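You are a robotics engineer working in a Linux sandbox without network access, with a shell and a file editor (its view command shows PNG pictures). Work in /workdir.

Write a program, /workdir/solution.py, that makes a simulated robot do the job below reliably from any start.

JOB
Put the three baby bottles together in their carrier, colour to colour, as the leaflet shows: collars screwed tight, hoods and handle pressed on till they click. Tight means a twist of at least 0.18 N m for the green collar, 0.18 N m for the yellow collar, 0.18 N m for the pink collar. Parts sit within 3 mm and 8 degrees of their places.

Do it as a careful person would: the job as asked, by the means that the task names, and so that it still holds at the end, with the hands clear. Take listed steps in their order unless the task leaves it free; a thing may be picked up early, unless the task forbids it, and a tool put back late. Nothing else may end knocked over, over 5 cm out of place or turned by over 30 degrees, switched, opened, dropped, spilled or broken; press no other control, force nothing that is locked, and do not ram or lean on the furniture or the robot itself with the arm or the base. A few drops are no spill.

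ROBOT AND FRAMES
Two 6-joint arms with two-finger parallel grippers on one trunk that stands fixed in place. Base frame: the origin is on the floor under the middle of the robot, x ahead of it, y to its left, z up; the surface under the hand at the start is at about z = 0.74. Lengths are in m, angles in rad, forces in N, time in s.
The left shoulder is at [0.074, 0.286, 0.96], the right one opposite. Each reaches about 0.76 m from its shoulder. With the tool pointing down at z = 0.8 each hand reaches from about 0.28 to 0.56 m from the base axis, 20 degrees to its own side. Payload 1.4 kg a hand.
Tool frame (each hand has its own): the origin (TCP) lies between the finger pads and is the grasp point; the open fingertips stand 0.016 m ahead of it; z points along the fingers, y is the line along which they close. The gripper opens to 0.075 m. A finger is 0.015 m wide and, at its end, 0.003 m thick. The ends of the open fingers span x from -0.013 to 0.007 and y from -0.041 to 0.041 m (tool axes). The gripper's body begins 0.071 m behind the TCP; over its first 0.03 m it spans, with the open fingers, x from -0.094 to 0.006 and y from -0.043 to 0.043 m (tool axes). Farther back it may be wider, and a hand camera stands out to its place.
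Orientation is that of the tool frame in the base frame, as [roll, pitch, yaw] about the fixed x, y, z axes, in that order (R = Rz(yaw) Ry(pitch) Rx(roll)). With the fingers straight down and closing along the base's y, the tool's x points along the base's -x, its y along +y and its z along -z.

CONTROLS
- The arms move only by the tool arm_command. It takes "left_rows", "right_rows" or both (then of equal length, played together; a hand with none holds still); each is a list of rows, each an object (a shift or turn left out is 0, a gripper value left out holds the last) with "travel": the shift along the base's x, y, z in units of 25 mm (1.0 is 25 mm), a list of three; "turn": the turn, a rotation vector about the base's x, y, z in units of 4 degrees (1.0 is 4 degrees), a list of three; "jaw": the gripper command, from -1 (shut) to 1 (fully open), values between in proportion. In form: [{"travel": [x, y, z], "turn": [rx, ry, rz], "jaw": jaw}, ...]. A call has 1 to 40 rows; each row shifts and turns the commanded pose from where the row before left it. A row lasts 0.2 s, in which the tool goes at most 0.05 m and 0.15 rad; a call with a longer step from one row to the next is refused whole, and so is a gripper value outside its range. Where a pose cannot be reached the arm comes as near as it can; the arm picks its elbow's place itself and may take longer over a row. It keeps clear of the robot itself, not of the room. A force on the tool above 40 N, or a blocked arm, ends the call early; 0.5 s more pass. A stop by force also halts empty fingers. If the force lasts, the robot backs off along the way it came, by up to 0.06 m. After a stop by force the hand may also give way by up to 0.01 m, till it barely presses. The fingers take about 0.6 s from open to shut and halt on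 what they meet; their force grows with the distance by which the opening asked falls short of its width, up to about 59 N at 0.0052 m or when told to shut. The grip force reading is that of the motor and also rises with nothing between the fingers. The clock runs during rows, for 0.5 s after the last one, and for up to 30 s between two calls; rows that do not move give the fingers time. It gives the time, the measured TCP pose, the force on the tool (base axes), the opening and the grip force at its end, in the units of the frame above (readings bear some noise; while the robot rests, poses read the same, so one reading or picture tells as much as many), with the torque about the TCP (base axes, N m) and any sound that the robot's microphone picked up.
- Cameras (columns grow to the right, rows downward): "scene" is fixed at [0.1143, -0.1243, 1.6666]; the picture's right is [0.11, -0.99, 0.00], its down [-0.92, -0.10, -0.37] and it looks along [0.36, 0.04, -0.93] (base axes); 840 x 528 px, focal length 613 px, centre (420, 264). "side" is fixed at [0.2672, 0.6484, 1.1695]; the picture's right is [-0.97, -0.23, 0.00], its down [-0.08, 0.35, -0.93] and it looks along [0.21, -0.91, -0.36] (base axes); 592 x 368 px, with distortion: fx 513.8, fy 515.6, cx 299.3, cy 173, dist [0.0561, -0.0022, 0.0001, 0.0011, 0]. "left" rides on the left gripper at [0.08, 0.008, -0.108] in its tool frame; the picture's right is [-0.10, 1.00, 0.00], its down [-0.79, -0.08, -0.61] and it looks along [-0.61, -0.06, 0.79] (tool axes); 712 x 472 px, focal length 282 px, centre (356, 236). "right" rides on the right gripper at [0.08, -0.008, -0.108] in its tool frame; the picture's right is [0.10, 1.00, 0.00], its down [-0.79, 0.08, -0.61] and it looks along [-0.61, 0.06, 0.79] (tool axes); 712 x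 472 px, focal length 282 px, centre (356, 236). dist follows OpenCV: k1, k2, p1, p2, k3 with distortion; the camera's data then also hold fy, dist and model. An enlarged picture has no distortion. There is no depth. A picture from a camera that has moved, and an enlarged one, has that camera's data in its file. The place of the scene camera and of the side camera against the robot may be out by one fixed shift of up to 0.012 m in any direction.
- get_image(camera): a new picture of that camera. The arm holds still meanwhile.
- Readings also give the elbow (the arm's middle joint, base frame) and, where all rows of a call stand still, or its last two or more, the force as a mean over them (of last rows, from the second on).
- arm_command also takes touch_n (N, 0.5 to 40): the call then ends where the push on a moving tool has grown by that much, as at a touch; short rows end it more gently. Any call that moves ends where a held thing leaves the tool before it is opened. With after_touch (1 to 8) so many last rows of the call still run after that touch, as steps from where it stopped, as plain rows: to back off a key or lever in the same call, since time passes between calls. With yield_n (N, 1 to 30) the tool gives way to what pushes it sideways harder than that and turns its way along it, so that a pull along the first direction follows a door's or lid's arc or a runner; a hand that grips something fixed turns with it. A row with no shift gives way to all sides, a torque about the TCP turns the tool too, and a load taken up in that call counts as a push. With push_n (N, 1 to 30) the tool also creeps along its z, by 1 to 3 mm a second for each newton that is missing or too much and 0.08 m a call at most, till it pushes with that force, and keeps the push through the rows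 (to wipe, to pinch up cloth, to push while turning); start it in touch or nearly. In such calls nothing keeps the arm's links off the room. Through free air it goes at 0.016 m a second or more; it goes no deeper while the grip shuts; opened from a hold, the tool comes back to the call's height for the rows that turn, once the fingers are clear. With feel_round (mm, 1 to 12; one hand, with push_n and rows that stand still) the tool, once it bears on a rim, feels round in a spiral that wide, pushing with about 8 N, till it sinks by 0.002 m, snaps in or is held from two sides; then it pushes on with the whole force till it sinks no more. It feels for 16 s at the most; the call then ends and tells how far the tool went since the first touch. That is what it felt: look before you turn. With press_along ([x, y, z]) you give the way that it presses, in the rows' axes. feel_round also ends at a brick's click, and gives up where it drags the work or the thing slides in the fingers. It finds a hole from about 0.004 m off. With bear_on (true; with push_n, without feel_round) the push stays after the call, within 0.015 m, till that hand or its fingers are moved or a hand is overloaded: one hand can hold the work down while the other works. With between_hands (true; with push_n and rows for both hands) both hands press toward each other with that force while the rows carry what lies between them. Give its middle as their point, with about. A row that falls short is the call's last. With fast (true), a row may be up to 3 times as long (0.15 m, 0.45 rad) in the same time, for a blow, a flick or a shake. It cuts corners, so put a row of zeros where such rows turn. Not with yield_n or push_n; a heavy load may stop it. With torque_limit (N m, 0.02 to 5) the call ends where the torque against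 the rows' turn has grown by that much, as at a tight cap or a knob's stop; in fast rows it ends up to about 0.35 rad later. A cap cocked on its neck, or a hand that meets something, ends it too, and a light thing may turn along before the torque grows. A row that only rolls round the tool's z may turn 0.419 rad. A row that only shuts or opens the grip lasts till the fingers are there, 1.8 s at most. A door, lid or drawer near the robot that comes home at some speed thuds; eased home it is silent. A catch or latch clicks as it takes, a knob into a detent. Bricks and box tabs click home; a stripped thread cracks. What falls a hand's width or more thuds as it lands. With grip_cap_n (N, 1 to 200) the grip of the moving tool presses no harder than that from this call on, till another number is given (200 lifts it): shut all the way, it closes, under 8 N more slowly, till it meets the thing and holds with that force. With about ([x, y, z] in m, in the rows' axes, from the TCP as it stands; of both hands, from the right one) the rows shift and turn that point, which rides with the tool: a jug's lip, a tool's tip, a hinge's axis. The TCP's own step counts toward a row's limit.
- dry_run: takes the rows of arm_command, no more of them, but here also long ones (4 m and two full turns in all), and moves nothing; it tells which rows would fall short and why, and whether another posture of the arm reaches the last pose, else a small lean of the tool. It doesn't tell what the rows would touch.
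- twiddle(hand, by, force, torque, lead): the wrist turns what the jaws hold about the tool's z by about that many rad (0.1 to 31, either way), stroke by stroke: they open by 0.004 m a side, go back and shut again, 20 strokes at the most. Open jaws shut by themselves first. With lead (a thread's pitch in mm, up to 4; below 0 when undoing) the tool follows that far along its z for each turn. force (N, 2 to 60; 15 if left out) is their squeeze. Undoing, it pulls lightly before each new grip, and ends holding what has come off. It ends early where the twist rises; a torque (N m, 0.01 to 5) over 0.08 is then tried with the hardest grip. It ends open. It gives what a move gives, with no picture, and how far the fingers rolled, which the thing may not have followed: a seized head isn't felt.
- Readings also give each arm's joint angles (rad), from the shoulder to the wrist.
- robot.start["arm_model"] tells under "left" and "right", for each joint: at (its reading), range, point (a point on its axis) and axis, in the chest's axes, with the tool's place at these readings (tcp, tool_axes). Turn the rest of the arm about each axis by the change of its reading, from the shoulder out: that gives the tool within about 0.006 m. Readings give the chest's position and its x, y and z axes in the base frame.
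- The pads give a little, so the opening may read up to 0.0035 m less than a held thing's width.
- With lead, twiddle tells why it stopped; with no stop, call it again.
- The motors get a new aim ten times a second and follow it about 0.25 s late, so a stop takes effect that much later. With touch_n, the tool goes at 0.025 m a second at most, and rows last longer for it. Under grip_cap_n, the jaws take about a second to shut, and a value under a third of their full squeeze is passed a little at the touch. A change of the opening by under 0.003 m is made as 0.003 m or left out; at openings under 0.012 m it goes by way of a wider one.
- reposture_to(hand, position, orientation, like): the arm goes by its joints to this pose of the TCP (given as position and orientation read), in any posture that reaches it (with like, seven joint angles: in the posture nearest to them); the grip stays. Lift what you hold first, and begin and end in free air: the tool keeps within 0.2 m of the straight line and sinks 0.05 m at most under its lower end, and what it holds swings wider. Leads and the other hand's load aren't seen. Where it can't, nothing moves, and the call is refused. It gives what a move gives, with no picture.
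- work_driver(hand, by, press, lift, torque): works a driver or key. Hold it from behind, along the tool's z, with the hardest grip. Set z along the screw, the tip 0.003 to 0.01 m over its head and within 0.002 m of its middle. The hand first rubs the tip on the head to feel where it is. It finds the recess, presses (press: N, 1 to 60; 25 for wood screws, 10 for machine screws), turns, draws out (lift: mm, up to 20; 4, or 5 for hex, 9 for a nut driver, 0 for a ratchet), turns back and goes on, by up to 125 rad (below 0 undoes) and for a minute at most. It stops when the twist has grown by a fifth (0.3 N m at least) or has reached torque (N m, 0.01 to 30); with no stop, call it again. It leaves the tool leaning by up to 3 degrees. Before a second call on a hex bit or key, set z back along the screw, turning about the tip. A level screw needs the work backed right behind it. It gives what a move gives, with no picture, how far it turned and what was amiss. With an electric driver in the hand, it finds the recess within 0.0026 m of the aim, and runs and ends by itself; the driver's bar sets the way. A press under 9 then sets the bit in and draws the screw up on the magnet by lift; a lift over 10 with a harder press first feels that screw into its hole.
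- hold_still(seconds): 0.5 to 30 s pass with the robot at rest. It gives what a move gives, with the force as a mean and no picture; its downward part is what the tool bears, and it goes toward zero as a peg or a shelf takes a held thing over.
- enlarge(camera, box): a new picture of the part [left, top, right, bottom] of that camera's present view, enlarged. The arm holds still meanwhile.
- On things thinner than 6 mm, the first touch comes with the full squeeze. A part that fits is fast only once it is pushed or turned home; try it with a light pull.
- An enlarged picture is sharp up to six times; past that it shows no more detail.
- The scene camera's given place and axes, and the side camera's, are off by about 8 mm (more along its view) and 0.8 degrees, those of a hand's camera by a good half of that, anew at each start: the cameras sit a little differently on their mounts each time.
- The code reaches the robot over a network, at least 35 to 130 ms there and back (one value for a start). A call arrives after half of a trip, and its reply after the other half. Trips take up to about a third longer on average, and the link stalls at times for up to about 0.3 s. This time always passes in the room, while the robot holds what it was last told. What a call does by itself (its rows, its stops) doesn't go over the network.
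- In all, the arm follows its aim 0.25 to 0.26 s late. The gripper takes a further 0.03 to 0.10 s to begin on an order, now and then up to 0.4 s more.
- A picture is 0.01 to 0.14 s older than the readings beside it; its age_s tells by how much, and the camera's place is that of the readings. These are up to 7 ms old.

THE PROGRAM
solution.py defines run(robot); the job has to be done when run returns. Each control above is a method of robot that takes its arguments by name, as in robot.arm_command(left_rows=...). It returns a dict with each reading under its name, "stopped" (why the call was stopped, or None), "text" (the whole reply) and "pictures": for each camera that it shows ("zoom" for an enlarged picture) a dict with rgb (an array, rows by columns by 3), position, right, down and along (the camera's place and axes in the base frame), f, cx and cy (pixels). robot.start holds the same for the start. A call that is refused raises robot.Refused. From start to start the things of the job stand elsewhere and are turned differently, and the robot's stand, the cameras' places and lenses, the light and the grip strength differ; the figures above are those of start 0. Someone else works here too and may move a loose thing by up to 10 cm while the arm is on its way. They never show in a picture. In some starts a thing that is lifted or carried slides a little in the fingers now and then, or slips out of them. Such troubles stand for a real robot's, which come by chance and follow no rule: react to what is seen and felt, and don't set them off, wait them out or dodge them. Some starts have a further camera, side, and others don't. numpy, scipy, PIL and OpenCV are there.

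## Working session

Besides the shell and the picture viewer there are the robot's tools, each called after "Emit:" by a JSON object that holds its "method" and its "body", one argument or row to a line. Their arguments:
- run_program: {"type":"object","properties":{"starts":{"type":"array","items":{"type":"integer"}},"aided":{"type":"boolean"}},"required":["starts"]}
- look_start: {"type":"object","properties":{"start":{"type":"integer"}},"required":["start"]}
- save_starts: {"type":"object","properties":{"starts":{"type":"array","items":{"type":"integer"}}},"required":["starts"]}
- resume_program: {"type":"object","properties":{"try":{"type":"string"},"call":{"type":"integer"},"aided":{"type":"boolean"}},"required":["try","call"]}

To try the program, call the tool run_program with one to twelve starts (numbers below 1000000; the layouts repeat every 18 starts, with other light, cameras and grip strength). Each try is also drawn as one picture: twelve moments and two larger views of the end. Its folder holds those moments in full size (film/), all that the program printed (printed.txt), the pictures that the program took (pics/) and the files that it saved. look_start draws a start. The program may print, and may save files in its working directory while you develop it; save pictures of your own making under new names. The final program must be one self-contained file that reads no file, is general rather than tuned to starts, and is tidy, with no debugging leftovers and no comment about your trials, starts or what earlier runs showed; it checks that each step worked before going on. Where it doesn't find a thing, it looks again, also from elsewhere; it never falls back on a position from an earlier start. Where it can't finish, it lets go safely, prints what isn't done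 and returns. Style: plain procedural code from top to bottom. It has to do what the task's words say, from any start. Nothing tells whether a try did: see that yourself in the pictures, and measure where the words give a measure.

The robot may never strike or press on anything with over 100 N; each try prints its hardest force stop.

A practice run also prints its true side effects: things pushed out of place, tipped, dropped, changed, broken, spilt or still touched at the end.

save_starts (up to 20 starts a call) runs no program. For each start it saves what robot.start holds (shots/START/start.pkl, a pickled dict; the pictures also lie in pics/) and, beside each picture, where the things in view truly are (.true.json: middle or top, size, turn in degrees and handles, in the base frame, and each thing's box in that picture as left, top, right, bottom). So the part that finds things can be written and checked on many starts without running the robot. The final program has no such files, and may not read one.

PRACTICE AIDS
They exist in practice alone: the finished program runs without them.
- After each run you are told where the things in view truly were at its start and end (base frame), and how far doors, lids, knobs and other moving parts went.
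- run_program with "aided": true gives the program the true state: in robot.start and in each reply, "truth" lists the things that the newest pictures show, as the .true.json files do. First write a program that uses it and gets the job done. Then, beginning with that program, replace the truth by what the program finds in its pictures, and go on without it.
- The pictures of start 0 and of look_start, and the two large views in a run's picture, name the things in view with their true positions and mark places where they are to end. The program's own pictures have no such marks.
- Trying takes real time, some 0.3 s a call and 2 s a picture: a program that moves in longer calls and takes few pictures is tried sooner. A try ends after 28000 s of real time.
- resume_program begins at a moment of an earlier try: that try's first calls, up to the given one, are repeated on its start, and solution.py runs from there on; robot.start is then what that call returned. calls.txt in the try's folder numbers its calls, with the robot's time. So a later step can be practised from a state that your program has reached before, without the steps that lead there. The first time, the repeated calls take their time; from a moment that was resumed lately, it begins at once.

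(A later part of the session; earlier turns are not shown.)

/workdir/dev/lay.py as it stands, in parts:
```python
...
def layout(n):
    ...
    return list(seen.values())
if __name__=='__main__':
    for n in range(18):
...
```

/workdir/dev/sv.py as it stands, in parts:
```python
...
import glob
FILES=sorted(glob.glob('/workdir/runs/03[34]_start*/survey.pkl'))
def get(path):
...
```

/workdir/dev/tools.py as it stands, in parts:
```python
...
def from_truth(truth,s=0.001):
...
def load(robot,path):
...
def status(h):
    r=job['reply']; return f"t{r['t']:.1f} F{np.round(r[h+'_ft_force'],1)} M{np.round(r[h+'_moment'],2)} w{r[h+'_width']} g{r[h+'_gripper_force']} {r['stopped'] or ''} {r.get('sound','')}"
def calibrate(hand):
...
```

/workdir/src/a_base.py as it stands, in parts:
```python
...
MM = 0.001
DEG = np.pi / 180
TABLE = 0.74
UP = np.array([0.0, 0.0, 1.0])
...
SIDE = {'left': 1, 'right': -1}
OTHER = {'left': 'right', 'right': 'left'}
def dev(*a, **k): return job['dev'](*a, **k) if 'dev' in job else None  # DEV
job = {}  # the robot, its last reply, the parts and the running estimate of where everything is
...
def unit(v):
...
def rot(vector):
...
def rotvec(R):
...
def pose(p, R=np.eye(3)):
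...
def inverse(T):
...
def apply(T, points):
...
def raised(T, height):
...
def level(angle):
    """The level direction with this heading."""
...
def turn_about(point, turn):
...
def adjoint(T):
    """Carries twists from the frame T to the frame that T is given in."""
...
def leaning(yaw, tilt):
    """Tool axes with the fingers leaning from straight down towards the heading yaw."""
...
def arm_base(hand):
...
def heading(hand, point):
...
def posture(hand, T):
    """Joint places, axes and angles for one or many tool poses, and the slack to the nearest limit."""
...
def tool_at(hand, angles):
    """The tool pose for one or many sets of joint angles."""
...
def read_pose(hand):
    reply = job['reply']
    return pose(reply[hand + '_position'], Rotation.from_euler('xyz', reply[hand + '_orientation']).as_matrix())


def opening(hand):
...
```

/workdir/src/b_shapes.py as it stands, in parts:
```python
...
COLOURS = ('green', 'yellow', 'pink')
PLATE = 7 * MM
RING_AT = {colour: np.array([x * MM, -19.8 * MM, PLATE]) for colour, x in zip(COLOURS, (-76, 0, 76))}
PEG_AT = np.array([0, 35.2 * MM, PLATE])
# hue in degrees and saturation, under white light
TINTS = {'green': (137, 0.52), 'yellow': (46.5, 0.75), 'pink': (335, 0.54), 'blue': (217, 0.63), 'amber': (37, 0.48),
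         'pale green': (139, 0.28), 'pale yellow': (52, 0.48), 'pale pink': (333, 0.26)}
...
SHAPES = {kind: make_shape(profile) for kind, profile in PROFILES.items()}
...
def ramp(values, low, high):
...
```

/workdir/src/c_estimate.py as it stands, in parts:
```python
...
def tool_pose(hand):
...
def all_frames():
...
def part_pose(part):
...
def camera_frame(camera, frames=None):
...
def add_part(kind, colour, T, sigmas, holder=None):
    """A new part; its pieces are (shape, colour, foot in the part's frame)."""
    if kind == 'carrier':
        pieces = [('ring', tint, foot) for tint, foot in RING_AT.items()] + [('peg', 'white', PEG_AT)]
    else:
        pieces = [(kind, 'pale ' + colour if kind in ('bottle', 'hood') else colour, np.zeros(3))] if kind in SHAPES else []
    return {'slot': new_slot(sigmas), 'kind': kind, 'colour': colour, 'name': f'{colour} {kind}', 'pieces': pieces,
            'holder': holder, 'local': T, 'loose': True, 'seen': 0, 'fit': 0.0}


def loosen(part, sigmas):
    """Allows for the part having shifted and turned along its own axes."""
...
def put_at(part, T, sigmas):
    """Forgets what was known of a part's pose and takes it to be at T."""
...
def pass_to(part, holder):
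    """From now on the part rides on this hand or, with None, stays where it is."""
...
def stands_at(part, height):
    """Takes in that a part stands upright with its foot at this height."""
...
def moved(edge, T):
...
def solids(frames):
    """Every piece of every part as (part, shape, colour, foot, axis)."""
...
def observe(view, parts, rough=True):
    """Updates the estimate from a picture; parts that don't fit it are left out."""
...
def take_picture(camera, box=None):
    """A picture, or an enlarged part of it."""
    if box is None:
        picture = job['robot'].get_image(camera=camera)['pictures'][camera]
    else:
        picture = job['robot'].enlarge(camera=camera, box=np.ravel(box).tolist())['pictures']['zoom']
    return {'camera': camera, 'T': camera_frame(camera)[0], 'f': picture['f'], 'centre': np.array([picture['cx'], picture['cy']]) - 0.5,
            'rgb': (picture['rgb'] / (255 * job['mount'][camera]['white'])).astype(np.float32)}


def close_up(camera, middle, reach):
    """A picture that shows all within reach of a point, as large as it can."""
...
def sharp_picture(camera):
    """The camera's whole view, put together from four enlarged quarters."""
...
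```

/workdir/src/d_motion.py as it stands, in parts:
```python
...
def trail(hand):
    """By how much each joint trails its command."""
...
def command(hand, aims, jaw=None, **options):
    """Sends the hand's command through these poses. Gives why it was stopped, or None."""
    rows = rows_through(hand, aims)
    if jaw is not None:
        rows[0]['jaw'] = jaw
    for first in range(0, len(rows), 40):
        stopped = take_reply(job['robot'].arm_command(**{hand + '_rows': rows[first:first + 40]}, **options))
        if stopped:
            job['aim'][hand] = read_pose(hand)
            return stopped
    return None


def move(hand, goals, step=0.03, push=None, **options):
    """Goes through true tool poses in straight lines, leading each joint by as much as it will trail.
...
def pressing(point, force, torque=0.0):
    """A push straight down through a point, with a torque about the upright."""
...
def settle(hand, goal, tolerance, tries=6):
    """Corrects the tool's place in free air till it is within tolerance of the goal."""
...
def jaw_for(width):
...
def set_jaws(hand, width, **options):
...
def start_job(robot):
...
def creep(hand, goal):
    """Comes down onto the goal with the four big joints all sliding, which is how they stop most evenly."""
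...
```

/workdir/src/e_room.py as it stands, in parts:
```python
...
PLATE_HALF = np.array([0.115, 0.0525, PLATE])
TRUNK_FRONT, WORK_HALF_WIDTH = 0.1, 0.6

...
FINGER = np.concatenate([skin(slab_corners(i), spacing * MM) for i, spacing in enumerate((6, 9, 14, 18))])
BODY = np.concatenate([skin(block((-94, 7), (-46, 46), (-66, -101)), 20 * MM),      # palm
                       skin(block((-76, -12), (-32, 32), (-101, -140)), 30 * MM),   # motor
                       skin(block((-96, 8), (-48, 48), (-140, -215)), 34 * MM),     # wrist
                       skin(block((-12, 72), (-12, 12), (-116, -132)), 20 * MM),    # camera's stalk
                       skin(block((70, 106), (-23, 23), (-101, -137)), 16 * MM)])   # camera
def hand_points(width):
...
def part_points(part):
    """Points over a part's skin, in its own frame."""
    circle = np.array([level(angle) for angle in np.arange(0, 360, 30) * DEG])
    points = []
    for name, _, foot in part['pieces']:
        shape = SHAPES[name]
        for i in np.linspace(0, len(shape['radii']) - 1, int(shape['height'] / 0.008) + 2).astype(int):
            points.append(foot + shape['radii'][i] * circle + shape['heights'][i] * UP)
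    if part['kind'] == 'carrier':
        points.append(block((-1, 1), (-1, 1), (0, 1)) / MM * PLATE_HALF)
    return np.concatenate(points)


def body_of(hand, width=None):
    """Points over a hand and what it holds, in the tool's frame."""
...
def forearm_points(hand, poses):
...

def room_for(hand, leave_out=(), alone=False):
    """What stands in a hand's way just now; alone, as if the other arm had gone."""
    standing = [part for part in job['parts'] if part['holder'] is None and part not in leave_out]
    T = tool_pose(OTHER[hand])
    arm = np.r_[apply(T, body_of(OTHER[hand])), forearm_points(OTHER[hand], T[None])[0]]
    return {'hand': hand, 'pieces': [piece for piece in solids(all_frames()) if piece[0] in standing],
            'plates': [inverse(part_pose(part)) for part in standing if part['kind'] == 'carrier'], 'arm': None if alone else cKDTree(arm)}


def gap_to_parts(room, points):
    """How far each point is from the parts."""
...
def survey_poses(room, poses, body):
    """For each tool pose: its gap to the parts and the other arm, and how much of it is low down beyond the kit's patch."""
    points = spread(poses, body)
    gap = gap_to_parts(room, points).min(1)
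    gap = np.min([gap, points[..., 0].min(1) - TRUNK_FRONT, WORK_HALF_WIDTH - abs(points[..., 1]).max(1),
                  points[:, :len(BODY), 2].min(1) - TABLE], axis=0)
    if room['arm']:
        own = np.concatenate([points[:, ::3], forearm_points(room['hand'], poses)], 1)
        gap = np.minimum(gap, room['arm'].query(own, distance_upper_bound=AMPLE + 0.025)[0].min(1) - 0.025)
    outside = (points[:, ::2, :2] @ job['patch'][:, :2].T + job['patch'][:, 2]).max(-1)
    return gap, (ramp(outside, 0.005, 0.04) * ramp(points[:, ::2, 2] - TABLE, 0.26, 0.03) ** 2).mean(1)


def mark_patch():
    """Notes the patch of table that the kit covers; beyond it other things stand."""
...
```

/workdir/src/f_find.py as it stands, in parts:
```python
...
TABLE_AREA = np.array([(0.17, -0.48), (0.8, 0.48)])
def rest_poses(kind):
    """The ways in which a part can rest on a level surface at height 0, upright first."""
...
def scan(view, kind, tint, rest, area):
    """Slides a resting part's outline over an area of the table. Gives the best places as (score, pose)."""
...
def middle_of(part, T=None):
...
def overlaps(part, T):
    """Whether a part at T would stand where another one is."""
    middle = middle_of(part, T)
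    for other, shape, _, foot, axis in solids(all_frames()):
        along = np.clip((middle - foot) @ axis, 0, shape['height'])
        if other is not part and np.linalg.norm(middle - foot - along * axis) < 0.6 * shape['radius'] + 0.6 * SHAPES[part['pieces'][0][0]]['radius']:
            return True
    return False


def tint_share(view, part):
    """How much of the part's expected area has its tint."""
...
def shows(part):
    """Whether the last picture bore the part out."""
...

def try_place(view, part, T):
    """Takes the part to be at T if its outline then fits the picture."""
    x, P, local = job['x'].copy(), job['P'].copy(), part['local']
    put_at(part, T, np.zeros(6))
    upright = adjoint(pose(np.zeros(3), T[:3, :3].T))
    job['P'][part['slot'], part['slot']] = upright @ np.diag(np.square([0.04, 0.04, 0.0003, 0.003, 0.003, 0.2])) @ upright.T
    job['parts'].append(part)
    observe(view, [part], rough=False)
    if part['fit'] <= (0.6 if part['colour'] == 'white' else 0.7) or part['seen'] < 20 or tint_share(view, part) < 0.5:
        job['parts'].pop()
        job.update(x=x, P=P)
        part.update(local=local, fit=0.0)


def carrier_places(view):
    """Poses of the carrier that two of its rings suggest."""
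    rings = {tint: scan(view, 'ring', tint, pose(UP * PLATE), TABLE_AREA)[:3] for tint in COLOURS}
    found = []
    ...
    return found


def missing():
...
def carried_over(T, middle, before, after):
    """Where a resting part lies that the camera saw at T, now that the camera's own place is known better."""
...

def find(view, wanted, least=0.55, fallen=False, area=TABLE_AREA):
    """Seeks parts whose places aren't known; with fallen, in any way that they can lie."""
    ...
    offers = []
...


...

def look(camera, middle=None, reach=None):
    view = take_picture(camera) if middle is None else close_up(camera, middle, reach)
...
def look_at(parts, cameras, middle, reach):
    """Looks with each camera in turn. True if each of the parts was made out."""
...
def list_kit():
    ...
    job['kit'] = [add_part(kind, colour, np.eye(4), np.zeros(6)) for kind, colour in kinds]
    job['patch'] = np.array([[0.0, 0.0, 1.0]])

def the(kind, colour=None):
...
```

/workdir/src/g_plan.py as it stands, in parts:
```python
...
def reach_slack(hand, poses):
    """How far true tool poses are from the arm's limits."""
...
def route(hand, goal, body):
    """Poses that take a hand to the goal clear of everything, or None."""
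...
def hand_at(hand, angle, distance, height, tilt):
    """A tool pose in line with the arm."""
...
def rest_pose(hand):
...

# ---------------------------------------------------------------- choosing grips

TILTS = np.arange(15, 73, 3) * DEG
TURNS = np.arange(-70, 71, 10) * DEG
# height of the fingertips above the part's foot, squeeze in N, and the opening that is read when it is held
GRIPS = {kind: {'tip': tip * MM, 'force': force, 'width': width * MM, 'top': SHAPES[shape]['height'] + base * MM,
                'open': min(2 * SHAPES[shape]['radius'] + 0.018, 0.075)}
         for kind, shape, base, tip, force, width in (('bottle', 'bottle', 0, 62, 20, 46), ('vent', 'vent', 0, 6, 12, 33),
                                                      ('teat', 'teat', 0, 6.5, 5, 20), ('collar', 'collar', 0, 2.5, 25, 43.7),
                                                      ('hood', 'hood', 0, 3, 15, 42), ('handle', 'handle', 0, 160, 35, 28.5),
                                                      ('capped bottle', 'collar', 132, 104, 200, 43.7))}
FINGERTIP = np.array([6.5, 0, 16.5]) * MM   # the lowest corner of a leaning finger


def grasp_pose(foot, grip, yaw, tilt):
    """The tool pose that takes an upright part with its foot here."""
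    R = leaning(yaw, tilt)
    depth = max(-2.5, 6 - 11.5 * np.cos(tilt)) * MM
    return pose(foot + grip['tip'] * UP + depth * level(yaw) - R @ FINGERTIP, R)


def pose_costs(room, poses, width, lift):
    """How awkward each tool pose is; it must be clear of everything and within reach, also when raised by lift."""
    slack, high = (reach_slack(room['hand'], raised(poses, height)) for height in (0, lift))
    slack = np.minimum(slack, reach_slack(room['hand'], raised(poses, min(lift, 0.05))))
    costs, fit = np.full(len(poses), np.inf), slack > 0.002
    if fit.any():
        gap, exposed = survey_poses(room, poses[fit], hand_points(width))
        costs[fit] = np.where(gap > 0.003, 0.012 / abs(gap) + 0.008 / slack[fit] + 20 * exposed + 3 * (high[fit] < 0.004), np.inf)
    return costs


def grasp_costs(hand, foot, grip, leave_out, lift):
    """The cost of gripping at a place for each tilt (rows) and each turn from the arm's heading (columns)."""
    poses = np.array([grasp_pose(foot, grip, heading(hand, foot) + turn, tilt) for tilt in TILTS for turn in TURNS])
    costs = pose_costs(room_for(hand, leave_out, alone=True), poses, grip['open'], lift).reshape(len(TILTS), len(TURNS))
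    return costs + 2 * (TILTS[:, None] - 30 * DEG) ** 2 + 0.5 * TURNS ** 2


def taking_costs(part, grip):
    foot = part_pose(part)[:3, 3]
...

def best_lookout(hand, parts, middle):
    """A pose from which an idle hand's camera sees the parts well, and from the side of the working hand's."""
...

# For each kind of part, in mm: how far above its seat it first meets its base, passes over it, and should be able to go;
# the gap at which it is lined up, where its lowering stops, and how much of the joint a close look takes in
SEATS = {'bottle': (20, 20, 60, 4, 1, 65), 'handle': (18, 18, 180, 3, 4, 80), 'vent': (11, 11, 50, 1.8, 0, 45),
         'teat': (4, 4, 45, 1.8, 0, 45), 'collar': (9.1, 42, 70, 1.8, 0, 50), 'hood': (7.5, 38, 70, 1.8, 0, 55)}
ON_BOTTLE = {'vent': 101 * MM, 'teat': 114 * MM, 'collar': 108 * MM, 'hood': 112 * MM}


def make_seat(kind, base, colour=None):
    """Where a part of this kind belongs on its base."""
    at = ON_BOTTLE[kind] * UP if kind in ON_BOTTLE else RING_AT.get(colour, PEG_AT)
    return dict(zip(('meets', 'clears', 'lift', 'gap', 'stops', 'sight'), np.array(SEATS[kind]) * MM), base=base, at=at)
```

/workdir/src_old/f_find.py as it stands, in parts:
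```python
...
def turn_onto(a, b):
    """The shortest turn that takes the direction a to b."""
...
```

```bash
cd /workdir; rm -rf src_old; cp -r src src_old; python3 - <<'E'
def sub(f,a,b,n=1):
    s=open(f).read(); assert s.count(a)>=1,(f,a); open(f,'w').write(s.replace(a,b) if n==0 else s.replace(a,b,n))
# motion
sub('src/d_motion.py',"""            job['aim'][hand] = read_pose(hand)
            return stopped""","""            for each in HANDS if job['reply']['stopped'] else [hand]:
                job['aim'][each] = read_pose(each)
            return stopped""")
s=open('src/d_motion.py').read()
s+='''

def home_in(hand, goal, point):
    """Brings a point of the tool to where it lies at the goal, with nudges of the joints that move most finely."""
    for _ in range(9):
        T = tool_pose(hand)
        miss = apply(goal, point) - apply(T, point)
        aside = np.linalg.norm(miss[:2])
        dev('  home', miss * 1e3, quiet=True)  # DEV
        if abs(miss[2]) > 0.0016 or aside > 0.0028 or np.linalg.norm(rotvec(goal[:3, :3] @ T[:3, :3].T)) > 0.045:
            creep(hand, raised(goal, 0.0008))
        elif aside > 0.0004:
            arm = posture(hand, read_pose(hand))
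            slopes = np.cross(arm['axes'], apply(T, point) - arm['points'])[:, :2]
            joints = [0 if abs(miss[:2] @ unit(slopes[0])) > 0.0009 else 5, 3]
            turn = np.zeros(6)
            turn[joints] = np.clip(0.8 * np.linalg.lstsq(slopes[joints].T, miss[:2])[0], -0.015, 0.015)
            command(hand, [tool_at(hand, posture(hand, job['aim'][hand])['angles'] + turn)])
        else:
            return
'''
open('src/d_motion.py','w').write(s)
# pictures: clipped white stays white
sub('src/c_estimate.py',"""    return {'camera': camera, 'T': camera_frame(camera)[0], 'f': picture['f'], 'centre': np.array([picture['cx'], picture['cy']]) - 0.5,
            'rgb': (picture['rgb'] / (255 * job['mount'][camera]['white'])).astype(np.float32)}""","""    white = job['mount'][camera]['white']
    return {'camera': camera, 'T': camera_frame(camera)[0], 'f': picture['f'], 'centre': np.array([picture['cx'], picture['cy']]) - 0.5,
            'rgb': np.minimum(picture['rgb'] / (255 * white), 1 / white.max()).astype(np.float32)}""")
sub('src/c_estimate.py',"'loose': True, 'seen': 0, 'fit': 0.0}","'loose': True, 'seen': 0, 'fit': 0.0, 'guesses': []}")
# room
sub('src/e_room.py',"TRUNK_FRONT, WORK_HALF_WIDTH = 0.1, 0.6","WORK_HALF_WIDTH = 0.6")
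sub('src/e_room.py',"""    gap = np.min([gap, points[..., 0].min(1) - TRUNK_FRONT, WORK_HALF_WIDTH - abs(points[..., 1]).max(1),
                  points[:, :len(BODY), 2].min(1) - TABLE], axis=0)""","""    trunk_front = 0.1 + 0.062 * ramp(points[..., 2], 1.04, 0.96)
    gap = np.min([gap, (points[..., 0] - trunk_front).min(1), WORK_HALF_WIDTH - abs(points[..., 1]).max(1),
                  points[:, :len(BODY), 2].min(1) - TABLE], axis=0)""")
sub('src/e_room.py',"circle = np.array([level(angle) for angle in np.arange(0, 360, 30) * DEG])","circle = np.array([level(angle) for angle in np.arange(0, 360, 30) * DEG] + [np.zeros(3)])")
sub('src/e_room.py','''def room_for(hand, leave_out=(), alone=False):
    """What stands in a hand's way just now; alone, as if the other arm had gone."""
    standing = [part for part in job['parts'] if part['holder'] is None and part not in leave_out]
    T = tool_pose(OTHER[hand])
    arm = np.r_[apply(T, body_of(OTHER[hand])), forearm_points(OTHER[hand], T[None])[0]]
    return {'hand': hand, 'pieces': [piece for piece in solids(all_frames()) if piece[0] in standing],
            'plates': [inverse(part_pose(part)) for part in standing if part['kind'] == 'carrier'], 'arm': None if alone else cKDTree(arm)}
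''','''def room_for(hand, leave_out=(), alone=False, later=False):
    """What stands in a hand's way: alone, as if the other arm had gone; later, as if the carrier were full."""
    standing = [part for part in job['parts'] if part['holder'] is None and part not in leave_out]
    pieces = [piece for piece in solids(all_frames()) if piece[0] in standing]
    if later:
        pieces += [(part, SHAPES[kind], colour, foot + ON_BOTTLE.get(kind, 0) * UP, UP)
                   for part, shape, colour, foot, _ in pieces if shape is SHAPES['ring'] for kind in ('bottle', 'hood')]
    T = tool_pose(OTHER[hand])
    arm = np.r_[apply(T, body_of(OTHER[hand])), forearm_points(OTHER[hand], T[None])[0]]
    return {'hand': hand, 'pieces': pieces, 'arm': None if alone else cKDTree(arm),
            'plates': [inverse(part_pose(part)) for part in standing if part['kind'] == 'carrier']}
''')
sub('src/b_shapes.py',"PEG_AT = np.array([0, 35.2 * MM, PLATE])\n","PEG_AT = np.array([0, 35.2 * MM, PLATE])\nON_BOTTLE = {'vent': 101 * MM, 'teat': 114 * MM, 'collar': 108 * MM, 'hood': 112 * MM}   # where a part's foot comes to rest\n")

# finding
s=open('src/f_find.py').read()
a=s.index('def try_place'); b=s.index('def carrier_places')
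s=s[:a]+'''def try_place(view, part, T, guess=False, keep=True):
    """How well a part at about T fits the picture; 0 if it doesn't. A guess may also be off in height and lean."""
    x, P, local = job['x'].copy(), job['P'].copy(), part['local']
    put_at(part, T, np.zeros(6))
    upright = adjoint(pose(np.zeros(3), T[:3, :3].T))
    doubt = [0.004, 0.004, 0.003, 0.08, 0.08, 0.08] if guess else [0.04, 0.04, 0.0003, 0.003, 0.003, 0.2]
    job['P'][part['slot'], part['slot']] = upright @ np.diag(np.square(doubt)) @ upright.T
    job['parts'].append(part)
    observe(view, [part], rough=guess)
    fit = part['fit'] * (part['fit'] > (0.62 if part['colour'] == 'white' else 0.73) and part['seen'] >= 20 and tint_share(view, part) > 0.45)
    if not (fit and keep):
        job['parts'].pop()
        job.update(x=x, P=P)
        part.update(local=local, fit=0.0)
    return fit


'''+s[b:]
a=s.index('def find('); b=s.index('def look(camera')
s=s[:a]+'''def places_for(view, part, fallen, area):
    """Where the picture suggests that a part rests, on the table or on the carrier's plate, as (score, pose)."""
    if part['kind'] == 'carrier':
        return carrier_places(view)
    places = []
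    for rest in rest_poses(part['kind'])[:None if fallen else 1]:
        places += scan(view, *part['pieces'][0][:2], rest, area)
        if fallen and the('carrier') in job['parts']:
            plate = part_pose(the('carrier'))
            places += [(score, T) for score, T in scan(view, *part['pieces'][0][:2], raised(rest, PLATE), plate[:2, 3] + [[-0.13], [0.13]])
                       if (abs(apply(inverse(plate), middle_of(part, T))) < PLATE_HALF)[:2].all()]
    return [(score, T) for score, T in places
            if not any(name == part['name'] and np.linalg.norm(middle_of(part, T) - spot) < 0.025 for name, spot in job['mistaken'])]


def find(view, wanted, least=0.5, fallen=False, area=TABLE_AREA):
    """Seeks parts whose places aren't known; with fallen, in any way that they can lie."""
    view['T'] = before = camera_frame(view['camera'])[0]
    offers = []
    for part in {part['name']: part for part in wanted}.values():
        places = [place for place in sorted(places_for(view, part, fallen, area), key=lambda place: -place[0])[:10] if place[0] > least]
        if fallen:
            places = [(try_place(view, part, T, keep=False), T) for _, T in places if not overlaps(part, T)]
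        offers += [(score, part['name'], T) for score, T in places if score]
    for score, name, T in sorted(offers, key=lambda offer: -offer[0]):
        part = next((part for part in wanted if part['name'] == name and part not in job['parts']), None)
        if part:
            T = carried_over(T, middle_of(part, T), before, camera_frame(view['camera'])[0])
            if not overlaps(part, T):
                try_place(view, part, T)
                dev('tried', name, score, T[:3, 3], T[2, 2], part in job['parts'], quiet=True)  # DEV


def review(view):
    """Follows loose parts that aren't where the picture should show them. True if any has moved."""
    any_moved = False
    for part in [part for part in job['parts'] if part['loose'] and not part['holder'] and part['seen'] >= 20 and part['fit'] < 0.45]:
        before = part_pose(part)
        job['parts'].remove(part)
        find(view, [part], 0.6, area=before[:2, 3] + np.array([[-0.13], [0.13]]))
        if part not in job['parts']:
            job['parts'].append(part)
        elif np.linalg.norm((part_pose(part) - before)[:3, 3]) > 0.004:
            dev('MOVED', part['name'], before[:3, 3], part_pose(part)[:3, 3], view=view)  # DEV
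            any_moved = True
            for rider in [rider for rider in job['parts'] if part['kind'] == 'carrier' and not rider['loose']]:
                put_at(rider, part_pose(part) @ inverse(before) @ part_pose(rider), [0.003, 0.003, 0.0003, 0.003, 0.003, 0])
    return any_moved


'''+s[b:]
s=s.replace('''    middle = middle_of(part, T)
    for other, shape, _, foot, axis in solids(all_frames()):''','''    middle = middle_of(part, T)
    for other, shape, _, foot, axis in solids(all_frames()) if part['kind'] != 'carrier' else []:''')
s=s.replace("    job['patch'] = np.array([[0.0, 0.0, 1.0]])","    job.update(patch=np.array([[0.0, 0.0, 1.0]]), mistaken=[], tight=set())")
open('src/f_find.py','w').write(s)

# planning
s=open('src/g_plan.py').read()
a=s.index('# ---------------------------------------------------------------- choosing grips'); b=s.index('def best_lookout')
s=s[:a]+'''# ---------------------------------------------------------------- choosing grips

TILTS = np.arange(15, 73, 3) * DEG
TURNS = np.arange(-70, 71, 10) * DEG
FINGERTIP = np.array([6.5, 0, 16.5]) * MM   # the lowest corner of a leaning finger


def make_grips(rows):
    """From the fingertips' height above the part's foot in mm, the squeeze in N and the opening that is read in mm."""
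    return {kind: {'tip': tip * MM, 'force': force, 'width': width * MM, 'open': min(2 * SHAPES[kind]['radius'] + 0.018, 0.075),
                   'along': 0.0, 'tilts': TILTS} for kind, (tip, force, width) in rows.items()}


GRIPS = make_grips({'bottle': (62, 20, 46), 'vent': (6, 12, 33), 'teat': (6.5, 5, 20), 'collar': (2.5, 25, 43.7),
                    'hood': (3, 15, 42), 'handle': (160, 35, 28.5)})
# these reach farther and into tighter places, but only do for moving a part on the table
HIGH_GRIPS = make_grips({'bottle': (78, 20, 46), 'vent': (13.8, 12, 15.5), 'teat': (24, 5, 8), 'collar': (11, 25, 39),
                         'hood': (28, 10, 36), 'handle': (120, 35, 13)})
LYING_GRIP_AT = {'bottle': 58 * MM, 'vent': 9 * MM, 'teat': 8 * MM, 'collar': 6 * MM, 'hood': 12 * MM, 'handle': 125 * MM}


def upright(part):
    return part_pose(part)[2, 2] > 0.85


def lying(part):
    return abs(part_pose(part)[2, 2]) <= 0.85


def heights(part):
    return apply(part_pose(part), part_points(part))[:, 2]


def grips_for(part):
    kind = part['kind']
    if upright(part):
        return [GRIPS[kind], HIGH_GRIPS[kind]]
    along = LYING_GRIP_AT[kind]
    middle = apply(part_pose(part), along * UP)[2]
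    width = HIGH_GRIPS[kind]['width'] if kind == 'handle' else GRIPS[kind]['width']
    return [dict(GRIPS[kind], along=along, tip=max(heights(part).min() + 0.004 - middle, -0.013), width=width, tilts=np.arange(-36, 55, 6) * DEG)]


def grip_point(part, grip):
    return apply(part_pose(part), grip['along'] * UP)


def headroom(part, grip):
    """How far the fingers must rise from a grip to be clear above the part."""
    return heights(part).max() - grip_point(part, grip)[2] - grip['tip'] + 0.012


def grasp_pose(point, grip, yaw, tilt):
    """The tool pose that takes a part with its grip point here."""
    R = leaning(yaw, tilt)
    depth, rise = max(-2.5, 6 - 11.5 * np.cos(tilt)) * MM, max(0, -11.5 * np.sin(tilt)) * MM
    return pose(point + (grip['tip'] + rise) * UP + depth * level(yaw) - R @ FINGERTIP, R)


def turns_for(hand, part):
    """The turns from the arm's heading at which the fingers can close on a part."""
    if not lying(part):
        return TURNS
    T = part_pose(part)
    return (np.arctan2(T[1, 2], T[0, 2]) - heading(hand, T[:3, 3]) + [0, np.pi]) % (2 * np.pi) - np.pi


def pose_costs(room, poses, body, lift):
    """How awkward each tool pose is; it must be clear of everything and within reach, also when raised by lift."""
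    slack, high = (reach_slack(room['hand'], raised(poses, height)) for height in (0, lift))
    slack = np.minimum(slack, reach_slack(room['hand'], raised(poses, min(lift, 0.05))))
    costs, fit = np.full(len(poses), np.inf), slack > 0.002
    if fit.any():
        gap, exposed = survey_poses(room, poses[fit], body)
        costs[fit] = np.where(gap > 0.003, 0.012 / abs(gap) + 0.008 / slack[fit] + 20 * exposed + 3 * (high[fit] < 0.004), np.inf)
    return costs


def grasp_costs(room, point, grip, lift, turns=TURNS):
    """The cost of gripping at a place for each tilt (rows) and each turn from the arm's heading (columns)."""
    poses = np.array([grasp_pose(point, grip, heading(room['hand'], point) + turn, tilt) for tilt in grip['tilts'] for turn in turns])
    costs = pose_costs(room, poses, hand_points(grip['open']), lift).reshape(-1, len(turns))
    return costs + 2 * (grip['tilts'][:, None] - 30 * DEG) ** 2 + 0.5 * turns ** 2


def taking_costs(part, grip, leave_out=(), later=False):
    return {hand: grasp_costs(room_for(hand, [part, *leave_out], True, later), grip_point(part, grip), grip, headroom(part, grip) + 0.013,
                              turns_for(hand, part)) for hand in HANDS}


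def can_take(part, leave_out=(), later=False):
    return any(np.isfinite(costs).any() for grip in grips_for(part) for costs in taking_costs(part, grip, leave_out, later).values())


def seat_point(seat):
    return apply(part_pose(seat['base']), seat['at'])


def placing_costs(seat, grip):
    leave_out = [seat['base']] if seat['base']['kind'] != 'carrier' else []
    return {hand: grasp_costs(room_for(hand, leave_out, True), seat_point(seat), grip, seat['lift']) for hand in HANDS}


def best_carry(taking, placing):
    """The cheapest hand and tilt for both ends of a carry, with the turn for each."""
    options = [{'cost': taking[hand][i].min() + placing[hand][i].min(), 'hand': hand, 'tilt': tilt,
                'turn': TURNS[taking[hand][i].argmin()], 'seat turn': TURNS[placing[hand][i].argmin()]}
               for hand in HANDS for i, tilt in enumerate(TILTS)]
    return min(options, key=lambda option: option['cost'])


def longest_stroke(collar, bottle):
    """The hand, tilt and two turns between which a collar on its bottle can be twisted farthest."""
    options = []
    for hand, costs in taking_costs(collar, GRIPS['collar'], [bottle]).items():
        for i, first, last in itertools.product(range(len(TILTS)), range(len(TURNS)), range(len(TURNS))):
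            if 0 < first - last <= 9:
                options.append({'cost': costs[i, last:first + 1].max() - 3 * (TURNS[first] - TURNS[last]), 'hand': hand,
                                'tilt': TILTS[i], 'turn': TURNS[first], 'span': TURNS[first] - TURNS[last]})
    return min(options, key=lambda option: option['cost'])


def upright_tilt(local):
    """The tool's tilt at which a part that it holds at this local pose stands upright."""
    return np.arctan2(-local[0, 2], -local[2, 2])


def hold_pose(local, foot, yaw):
    """The tool pose that stands a part, held at this local pose, upright with its foot here."""
    R = leaning(yaw, upright_tilt(local))
    R = turn_onto(R @ local[:3, 2], UP) @ R
    return pose(foot - R @ local[:3, 3], R)


def free_spots(part, avoid):
    """Free places on the table, away from a point, from which both hands can take a part later on, as (cost, place)."""
    rooms, grip = [room_for(hand, [part], True, True) for hand in HANDS], GRIPS[part['kind']]
    grid = np.array(list(itertools.product(np.arange(0.26, 0.6, 0.02), np.arange(-0.3, 0.31, 0.02), [TABLE])))
    gap = gap_to_parts(rooms[0], grid + 0.005 * UP)
    inside = -(grid[:, :2] @ job['patch'][:, :2].T + job['patch'][:, 2]).max(1)
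    rank = np.linalg.norm(grid[:, :2] - [0.38, 0], axis=1) - 10 * gap
    free = (gap > SHAPES[part['kind']]['radius'] + 0.012) & (inside > 0.02) & (np.linalg.norm((grid - avoid)[:, :2], axis=1) > 0.1)
    spots = []
    for spot in grid[free][np.argsort(rank[free])]:
        if len(spots) < 16 and all(np.linalg.norm(spot - other) > 0.035 for _, other in spots):
            spots.append((sum(np.minimum(grasp_costs(room, spot, grip, 0.05).min(1), 8).mean() for room in rooms), spot))
    return spots


def best_set_down(hand, part, local, spots):
    """Where and how to set a held part down, as upright as the hand can hold it: (cost, tool pose, place)."""
    points, ideal, shape = apply(local, part_points(part)), upright_tilt(local), SHAPES[part['kind']]
    limits = np.array([(-90, 90), (-42, 66), (-36, 57), (-30, 51), (-24, 45), (-15, 36)]) * DEG
    options = []
    for (cost, spot), turn, lean in itertools.product(spots, TURNS[1::2], np.unique(np.clip(ideal, *limits.T)) - ideal):
        yaw = heading(hand, spot) + turn
        T = turn_about(spot, lean * np.cross(level(yaw), UP)) @ hold_pose(local, spot, yaw)
        T = raised(T, TABLE - min(apply(T, points)[:, 2].min(), apply(T, FINGER)[:, 2].min() - 0.001))
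        options.append((cost + 0.5 * turn ** 2 + 8 * abs(lean) * shape['height'] / shape['radius'], T, spot))
    if not options:
        return np.inf, None, None
    body = np.r_[hand_points(GRIPS[part['kind']]['open']), points[::3]]
    costs = pose_costs(room_for(hand, [part], True), np.array([T for _, T, _ in options]), body, 0.04) + [cost for cost, _, _ in options]
    return (costs.min(),) + options[costs.argmin()][1:]


def best_shift(part, spots):
    """The cheapest way to take a part and stand it on one of the spots."""
    options = [{'cost': np.inf}]
    for grip in grips_for(part):
        for hand, costs in taking_costs(part, grip).items():
            point, turns = grip_point(part, grip), turns_for(hand, part)
            for i, j in np.argwhere(np.isfinite(costs)):
                if lying(part) or j == costs[i].argmin():
                    local = inverse(grasp_pose(point, grip, heading(hand, point) + turns[j], grip['tilts'][i])) @ part_pose(part)
                    options.append({'cost': costs[i, j] + best_set_down(hand, part, local, spots)[0] + 2 * (grip is HIGH_GRIPS[part['kind']]),
                                    'hand': hand, 'grip': grip, 'tilt': grip['tilts'][i], 'turn': turns[j]})
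    return min(options, key=lambda option: option['cost'])


'''+s[b:]
a=s.index('# For each kind of part, in mm')
s=s[:a]+'''# For each kind of part, in mm: how far above its seat it first meets its base, passes over it, and should be able to go;
# the gap at which it is lined up, how much of the joint a close look takes in, and how far it may sit beside its place
SEATS = {'bottle': (20, 20, 60, 4, 65, 4), 'handle': (18, 18, 180, 3, 80, 2.5), 'vent': (11, 11, 50, 2.4, 45, 1.5),
         'teat': (4, 4, 45, 2.4, 45, 0.9), 'collar': (9.1, 42, 70, 2.4, 50, 1.6), 'hood': (7.5, 38, 70, 2.4, 55, 2)}


def make_seat(kind, base, colour=None):
    """Where a part of this kind belongs on its base."""
    at = ON_BOTTLE[kind] * UP if kind in ON_BOTTLE else RING_AT.get(colour, PEG_AT)
    return dict(zip(('meets', 'clears', 'lift', 'gap', 'sight', 'play'), np.array(SEATS[kind]) * MM), base=base, at=at)
'''
open('src/g_plan.py','w').write(s)
E
cat > src/h_hands.py <<'E'
from g_plan import *
# ---------------------------------------------------------------- taking, carrying and letting go

def travel(hand, goal, width=None):
    """Takes a hand to the goal by a clear route. True if it got there."""
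    way = route(hand, goal, body_of(hand, max(width or 0, opening(hand))))
    dev('travel' if way is not None else 'NO ROUTE', hand, goal[:3, 3], job.get('route'), None if way is None else len(way))  # DEV
    return way is not None and not move(hand, way, 0.045, jaw=None if width is None else jaw_for(width))


def lift(hand, height):
    return move(hand, [raised(tool_pose(hand), height)], 0.01)


def rest(hand):
    """Takes a hand out of the way."""
    for _ in range(3):
        if np.linalg.norm((tool_pose(hand) - rest_pose(hand))[:3, 3]) < 0.04 or travel(hand, rest_pose(hand), 0.075):
            return
        lift(hand, 0.04)
    raise RuntimeError(f'the {hand} hand finds no way back')


def watch(hand, parts, middle):
    """Brings an idle hand's camera to bear on the parts."""
    return any(travel(hand, T, 0.075) for T in best_lookout(hand, parts, middle))


def holds(hand, grip):
    return opening(hand) > 0.6 * grip['width'] and job['reply'][hand + '_gripper_force'] > 1


def in_hand(part):
    return inverse(tool_pose(part['holder'])) @ part_pose(part)


def sight_of(part):
    """How much a picture must take in to show a part with some room round it."""
    return 0.025 + 0.6 * SHAPES[part['kind']]['height']


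def forget(part):
    """The part isn't where it was thought to be, and has to be found again."""
    dev('FORGET', part['name'], part_pose(part)[:3, 3])  # DEV
    pass_to(part, None)
    part['loose'] = True
    job['parts'].remove(part)


def reach_round(part, grip, carry):
    """Brings the open fingers round a part. False if that has to be planned anew."""
    hand, above = carry['hand'], headroom(part, grip)

    def goal(height):
        point, turns = grip_point(part, grip), turns_for(hand, part)
        return raised(grasp_pose(point, grip, heading(hand, point) + turns[abs(turns - carry['turn']).argmin()], carry['tilt']), height)

    rest(OTHER[hand])
    if not travel(hand, goal(above + 0.013), grip['open']):
        job['balked'].append((part['name'], hand))
        return False
    if review(look(hand)):
        return False
    if not shows(part) and not look_at([part], [hand], middle_of(part), sight_of(part)):
        watch(OTHER[hand], [part], middle_of(part))
        if not look_at([part], [OTHER[hand]], middle_of(part), sight_of(part)):
            part['guesses'] = [part_pose(part)]
            forget(part)
            return False
    stopped = move(hand, [goal(above), goal(0.006)], 0.01)
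    if stopped or not look_at([part], [hand], grip_point(part, grip) + grip['tip'] * UP, 0.06):
        dev('NOT ROUND', part['name'], stopped, part['fit'])  # DEV
        job['balked'].append((part['name'], hand))
        lift(hand, above)
        return False
    settle(hand, goal(0), 0.0015, 3)
    dev('at', part['name'], hand, 'tilt %.0f turn %.0f' % (carry['tilt'] / DEG, carry['turn'] / DEG), 'miss', (goal(0) - tool_pose(hand))[:3, 3] * 1e3, '%.2f' % part['fit'])  # DEV
    return True


def see_held(part, cameras):
    """Finds how a part sits in the fingers, however it may have slid. False if it isn't there."""
    for slide in (0.001, 0.004, 0.01):
        loosen(part, [slide] * 3 + [20 * slide] * 2 + [0])
        if look_at([part], cameras, middle_of(part), sight_of(part)):
            return True
    return False


def lift_clear(part):
    """Lifts a held part straight up till it is clear of what it stood on or in."""
    room, points = room_for(part['holder']), apply(part_pose(part), part_points(part))
    clear = (height for height in np.arange(0.03, 0.08, 0.01) if gap_to_parts(room, points + height * UP).min() > 0.008)
    return lift(part['holder'], next(clear, 0.03))


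def take(part, grip, carry):
    """Picks a part up. True if it is then in the fingers."""
    hand = carry['hand']
    if not reach_round(part, grip, carry):
        return False
    start, part['guesses'] = tool_pose(hand), [part_pose(part)]
    set_jaws(hand, 0, grip_cap_n=grip['force'])
    loosen(part, [0.0015, 0.0015, 0.0003, 0.02, 0.02, 0])
    pass_to(part, hand)
    if holds(hand, grip) and not lift_clear(part) and holds(hand, grip) and see_held(part, [hand]):
        dev('held', in_hand(part)[:3, 3] * 1e3, part_pose(part)[:2, 2] / DEG, opening(hand), '%.2f' % part['fit'])  # DEV
        return True
    dev('NOT HELD', part['name'], opening(hand), job['reply'][hand + '_gripper_force'], part['fit'])  # DEV
    if holds(hand, grip):
        move(hand, [raised(start, 0.002)], 0.006)
    let_go(part, grip)
    lift(hand, 0.04)
    forget(part)
    return False


def let_go(part, grip):
    hand = part['holder']
    pass_to(part, None)
    set_jaws(hand, min(max(opening(hand), grip['width']) + 0.014, grip['open']))


def set_down(part, grip, spots):
    """Stands a held part on a free spot of the table, to be found again there or wherever it has slipped to."""
    hand = part['holder']
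    while spots and holds(hand, grip):
        cost, goal, spot = best_set_down(hand, part, in_hand(part), spots)
        dev('set down', cost, spot)  # DEV
        spots = [other for other in spots if other[1] is not spot] if np.isfinite(cost) else []
        if np.isfinite(cost) and travel(hand, raised(goal, 0.03)) and holds(hand, grip):
            see_held(part, [hand])
            creep(hand, raised(best_set_down(hand, part, in_hand(part), [(0, spot)])[1], 0.001))
            part['guesses'] = [pose(spot)]
            break
    else:
        if holds(hand, grip):
            move(hand, [raised(tool_pose(hand), TABLE - heights(part).min())], 0.005, touch_n=8)
    let_go(part, grip)
    lift(hand, np.clip(heights(part).max() - tool_pose(hand)[2, 3] + 0.04, 0.04, 0.1))
    forget(part)


def off_seat(part, seat):
    """How far a part is beside its seat, how far above it, and how much it leans."""
    T = part_pose(part)
    miss = T[:3, 3] - seat_point(seat)
    return np.linalg.norm(miss[:2]), miss[2], np.arccos(min(T[2, 2], 1))


def look_at_seat(part, seat, reach):
    """Looks at a part and its base from two sides."""
    middle = part_pose(part)[:3, 3] + 0.005 * UP
    return look_at([part, seat['base']], HANDS, middle, reach)


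def bring_over(part, grip, seat, yaw):
    """Carries a held part to just over its seat, and has the other hand watch. False if that doesn't work out."""
    hand = part['holder']
    for _ in range(3):
        arrived = travel(hand, hold_pose(in_hand(part), seat_point(seat) + (seat['clears'] + 0.018) * UP, yaw))
        if not holds(hand, grip):
            dev('LOST', part['name'], part_pose(part)[:3, 3])  # DEV
            return False
        if arrived:
            watch(OTHER[hand], [part, seat['base']], seat_point(seat) + seat['meets'] * UP)
            loosen(seat['base'], [0.001, 0.001, 0, 0, 0, 0.01 * (seat['base']['kind'] == 'carrier')])
            loosen(part, [0.001] * 3 + [0.02, 0.02, 0])
            if look_at_seat(part, seat, 0.09):
                return True
        dev('NOT OVER', arrived, part['fit'], seat['base']['fit'])  # DEV
        if not see_held(part, [hand]):
            return False
        if any(review(look(camera)) for camera in HANDS) or not arrived:
            rest(OTHER[hand])
    return False


def line_up(part, grip, seat, yaw, tolerance):
    """Brings a held part right over its seat, all but touching. True when it is there."""
    hand = part['holder']
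    aside, above, _ = off_seat(part, seat)
    if aside > 0.003:
        settle(hand, hold_pose(in_hand(part), seat_point(seat) + above * UP, yaw), 0.003, 2)
    for attempt in range(8):
        home_in(hand, hold_pose(in_hand(part), seat_point(seat) + (seat['meets'] + seat['gap']) * UP, yaw), in_hand(part)[:3, 3])
        if not holds(hand, grip):
            dev('LOST', part['name'], part_pose(part)[:3, 3])  # DEV
            return False
        loosen(part, [0.0002] * 3 + [0.004, 0.004, 0])
        loosen(seat['base'], [0.0003, 0.0003, 0, 0, 0, 0])
        dev('  pre', (part_pose(part)[:3, 3] - seat_point(seat) - seat['meets'] * UP) * 1e3, quiet=True)  # DEV
        seen = look_at_seat(part, seat, seat['sight'])
        aside, above, lean = off_seat(part, seat)
        dev('  off', (part_pose(part)[:3, 3] - seat_point(seat) - seat['meets'] * UP) * 1e3, '%.1f' % (lean / DEG), seen, '%.2f %.2f' % (part['fit'], seat['base']['fit']))  # DEV
        if seen and aside < tolerance * (1 + attempt / 8) and above - seat['meets'] < seat['gap'] + 0.002 and lean < 3 * DEG:
            return True
        if not seen and not see_held(part, HANDS):
            return False
    return False


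def sits(part, seat):
    """Looks whether a part that was let go sits properly on its seat."""
    part['guesses'] = [pose(seat_point(seat) + height * UP) for height in (0, seat['meets'])]
    for doubt in (1, 3):
        put_at(part, pose(seat_point(seat)), doubt * np.array([0.0015, 0.0015, 0.003, 0.05, 0.05, 0]))
        if look_at_seat(part, seat, seat['sight']):
            aside, above, lean = off_seat(part, seat)
            good = aside < seat['play'] and abs(above) < 0.0028 and lean < 5 * DEG
            dev('sits' if good else 'ASKEW', part['name'], '%.1f %.1f %.1f' % (aside * 1e3, above * 1e3, lean / DEG), '%.2f' % part['fit'], truth=part)  # DEV
            return good
    forget(part)
    return False


def drop_on(part, grip, seat, yaw):
    """Lets a light part fall the last bit onto its seat. True if it then sits there."""
    if not line_up(part, grip, seat, yaw, 0.00055):
        return False
    let_go(part, grip)
    return sits(part, seat)


def lower_into(part, grip, seat, yaw, height):
    """Lowers a held part into or onto its seat, to this height above it. True if it got there."""
    hand = part['holder']
    for _ in range(4):
        if not line_up(part, grip, seat, yaw, 0.0009):
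            return False
        move(hand, [hold_pose(in_hand(part), seat_point(seat) + height * UP, yaw)], 0.004)
        loosen(part, [0.001] * 3 + [0.02, 0.02, 0])
        loosen(seat['base'], [0.001, 0.001, 0, 0, 0, 0.01])
        look_at_seat(part, seat, seat['sight'])
        above = off_seat(part, seat)[1]
        dev('lowered', '%.1f' % (above * 1e3), job['reply'][hand + '_ft_force'])  # DEV
        if above < height + 0.005 and holds(hand, grip):
            return True
        lift(hand, seat['meets'] + seat['gap'] - above + 0.004)
    return False
E
cat > src/i_steps.py <<'E'
from h_hands import *
# ---------------------------------------------------------------- finding the kit

# heading outwards in degrees, and distance from the arm's base
OVERVIEWS = ((-12, 0.3), (-45, 0.36), (10, 0.3), (-25, 0.48), (-65, 0.3))


def overview_pose(hand, outwards, distance):
    return hand_at(hand, outwards * DEG * SIDE[hand], distance, 1.0, 12 * DEG)


def see_fingers(hand):
    """Learns from the fingers' outline how the hand's camera sits."""
    observe(close_up(hand, tool_pose(hand)[:3, 3], 0.06), [add_part('fingers', 'black', np.eye(4), np.zeros(6), hand)])


def survey():
    """Finds the kit, and ties both arms' estimates to it."""
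    for hand in HANDS:
        rest(hand)
    find(sharp_picture('scene'), missing(), 0.7)
    for hand in HANDS:
        for outwards, distance in OVERVIEWS[:2]:
            travel(hand, overview_pose(hand, outwards, distance), 0.075)
            see_fingers(hand)
            view = look(hand)
            review(view)
            find(view, missing(), 0.7)
        rest(hand)
    search(False)
    mark_patch()


def look_closely(part, fallen):
    """Checks from near by that a part which was just found is one, and which way up it is."""
    middle = middle_of(part)
    for hand in sorted(HANDS, key=lambda hand: np.linalg.norm(middle - arm_base(hand))):
        rest(OTHER[hand])
        if watch(hand, [part], middle):
            look(hand)
            view = close_up(hand, middle_of(part), 0.02 + sight_of(part))
            job['parts'].remove(part)
            if not any(try_place(view, part, T, guess=True) for T in part['guesses']):
                find(view, [part], fallen=fallen, area=middle[:2] + np.array([[-0.05], [0.05]]))
            dev('closely', part['name'], part in job['parts'], part_pose(part)[:3, 3], part_pose(part)[:3, 2], view=view, truth=part)  # DEV
            if part not in job['parts']:
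                job['mistaken'].append((part['name'], middle))
            return


def search(fallen):
    """Looks for whatever is missing, from one place after another."""
    for camera, place in 2 * ([('scene', None)] + [(hand, place) for place in OVERVIEWS for hand in HANDS]):
        wanted = missing()
        if not wanted:
            break
        for hand in HANDS:
            if hand != camera:
                rest(hand)
        if place is None or travel(camera, overview_pose(camera, *place), 0.075):
            view = sharp_picture(camera)
            observe(view, job['parts'])
            review(view)
            for part in wanted:
                any(try_place(view, part, T, guess=True) for T in part['guesses'])
            find(view, missing(), fallen=fallen)
            dev('searched', camera, [part['name'] for part in missing()], view=view)  # DEV
            for part in wanted:
                if part in job['parts'] and part['kind'] != 'carrier':
                    look_closely(part, fallen)
    job['mistaken'] = []
    if missing():
        raise RuntimeError('not found: ' + ', '.join(part['name'] for part in missing()))


# ---------------------------------------------------------------- the joints

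HOOD_TOP = 45 * MM
PITCH = 3 * MM
COLLAR_HOME = 101.5 * MM
ROLL_LIMIT = 1.75


def join(part, bottle, foot):
    """From now on the part is a piece of the bottle."""
    bottle['pieces'].append(part['pieces'][0][:2] + (foot,))
    job['parts'].remove(part)
    job['kit'].remove(part)


def split(bottle):
    """Takes the bottle's topmost piece to be a part of its own again."""
    kind, colour, foot = bottle['pieces'].pop()
    part = add_part(kind, colour, part_pose(bottle) @ pose(foot), [0.0015, 0.0015, 0.0007, 0.01, 0.01, 0])
    job['parts'].append(part)
    job['kit'].append(part)
    return part


def on_bottle(part, bottle):
    return apply(inverse(part_pose(bottle)), part_pose(part)[:3, 3])


def stand_in_ring(bottle, grip, seat, yaw):
    if lower_into(bottle, grip, seat, yaw, 0.001):
        let_go(bottle, grip)
        loosen(seat['base'], [0.001, 0.001, 0, 0, 0, 0.01])
        if sits(bottle, seat):
            stands_at(bottle, TABLE + PLATE)
            bottle['loose'] = False


def lay_on(part, grip, seat, yaw):
    if drop_on(part, grip, seat, yaw):
        join(part, seat['base'], seat['at'])


def lay_collar_on(collar, grip, seat, yaw):
    """A collar only goes over a teat that lies well centred; one that doesn't is left to be laid on anew."""
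    bottle = seat['base']
    teat = split(bottle)
    seen = look_at([teat, bottle], HANDS, middle_of(teat), 0.045)
    off = on_bottle(teat, bottle) * [1, 1, 0] * seen
    dev('teat off', off * 1e3, seen)  # DEV
    if np.linalg.norm(off) < 0.0013:
        join(teat, bottle, off + ON_BOTTLE['teat'] * UP)
        if drop_on(collar, grip, dict(seat, at=seat['at'] + off / 2), yaw):
            bottle['pieces'][-1] = bottle['pieces'][-1][:2] + (ON_BOTTLE['teat'] * UP,)
            join(collar, bottle, seat['at'])


def press_till_click(hand, point, clicks):
    """Presses down through a point, harder and harder, till there have been more than so many clicks."""
    T = tool_pose(hand)
    for force in (5, 10, 15, 20, 25, 30):
        if job['clicks'] > clicks or move(hand, [T], push=pressing(point, force)):
            break
        dev('  press', force, job['reply'][hand + '_ft_force'], (tool_pose(hand) - T)[:3, 3] * 1e3, quiet=True)  # DEV
    move(hand, [tool_pose(hand)])
    return job['clicks'] > clicks


def press_hood_on(hood, grip, seat, yaw):
    """Lays a hood on its collar and presses it home with the shut fingertips."""
    hand, bottle, clicks = hood['holder'], seat['base'], job['clicks']
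    R = leaning(yaw, min(upright_tilt(in_hand(hood)), 60 * DEG))

    def goal(height):
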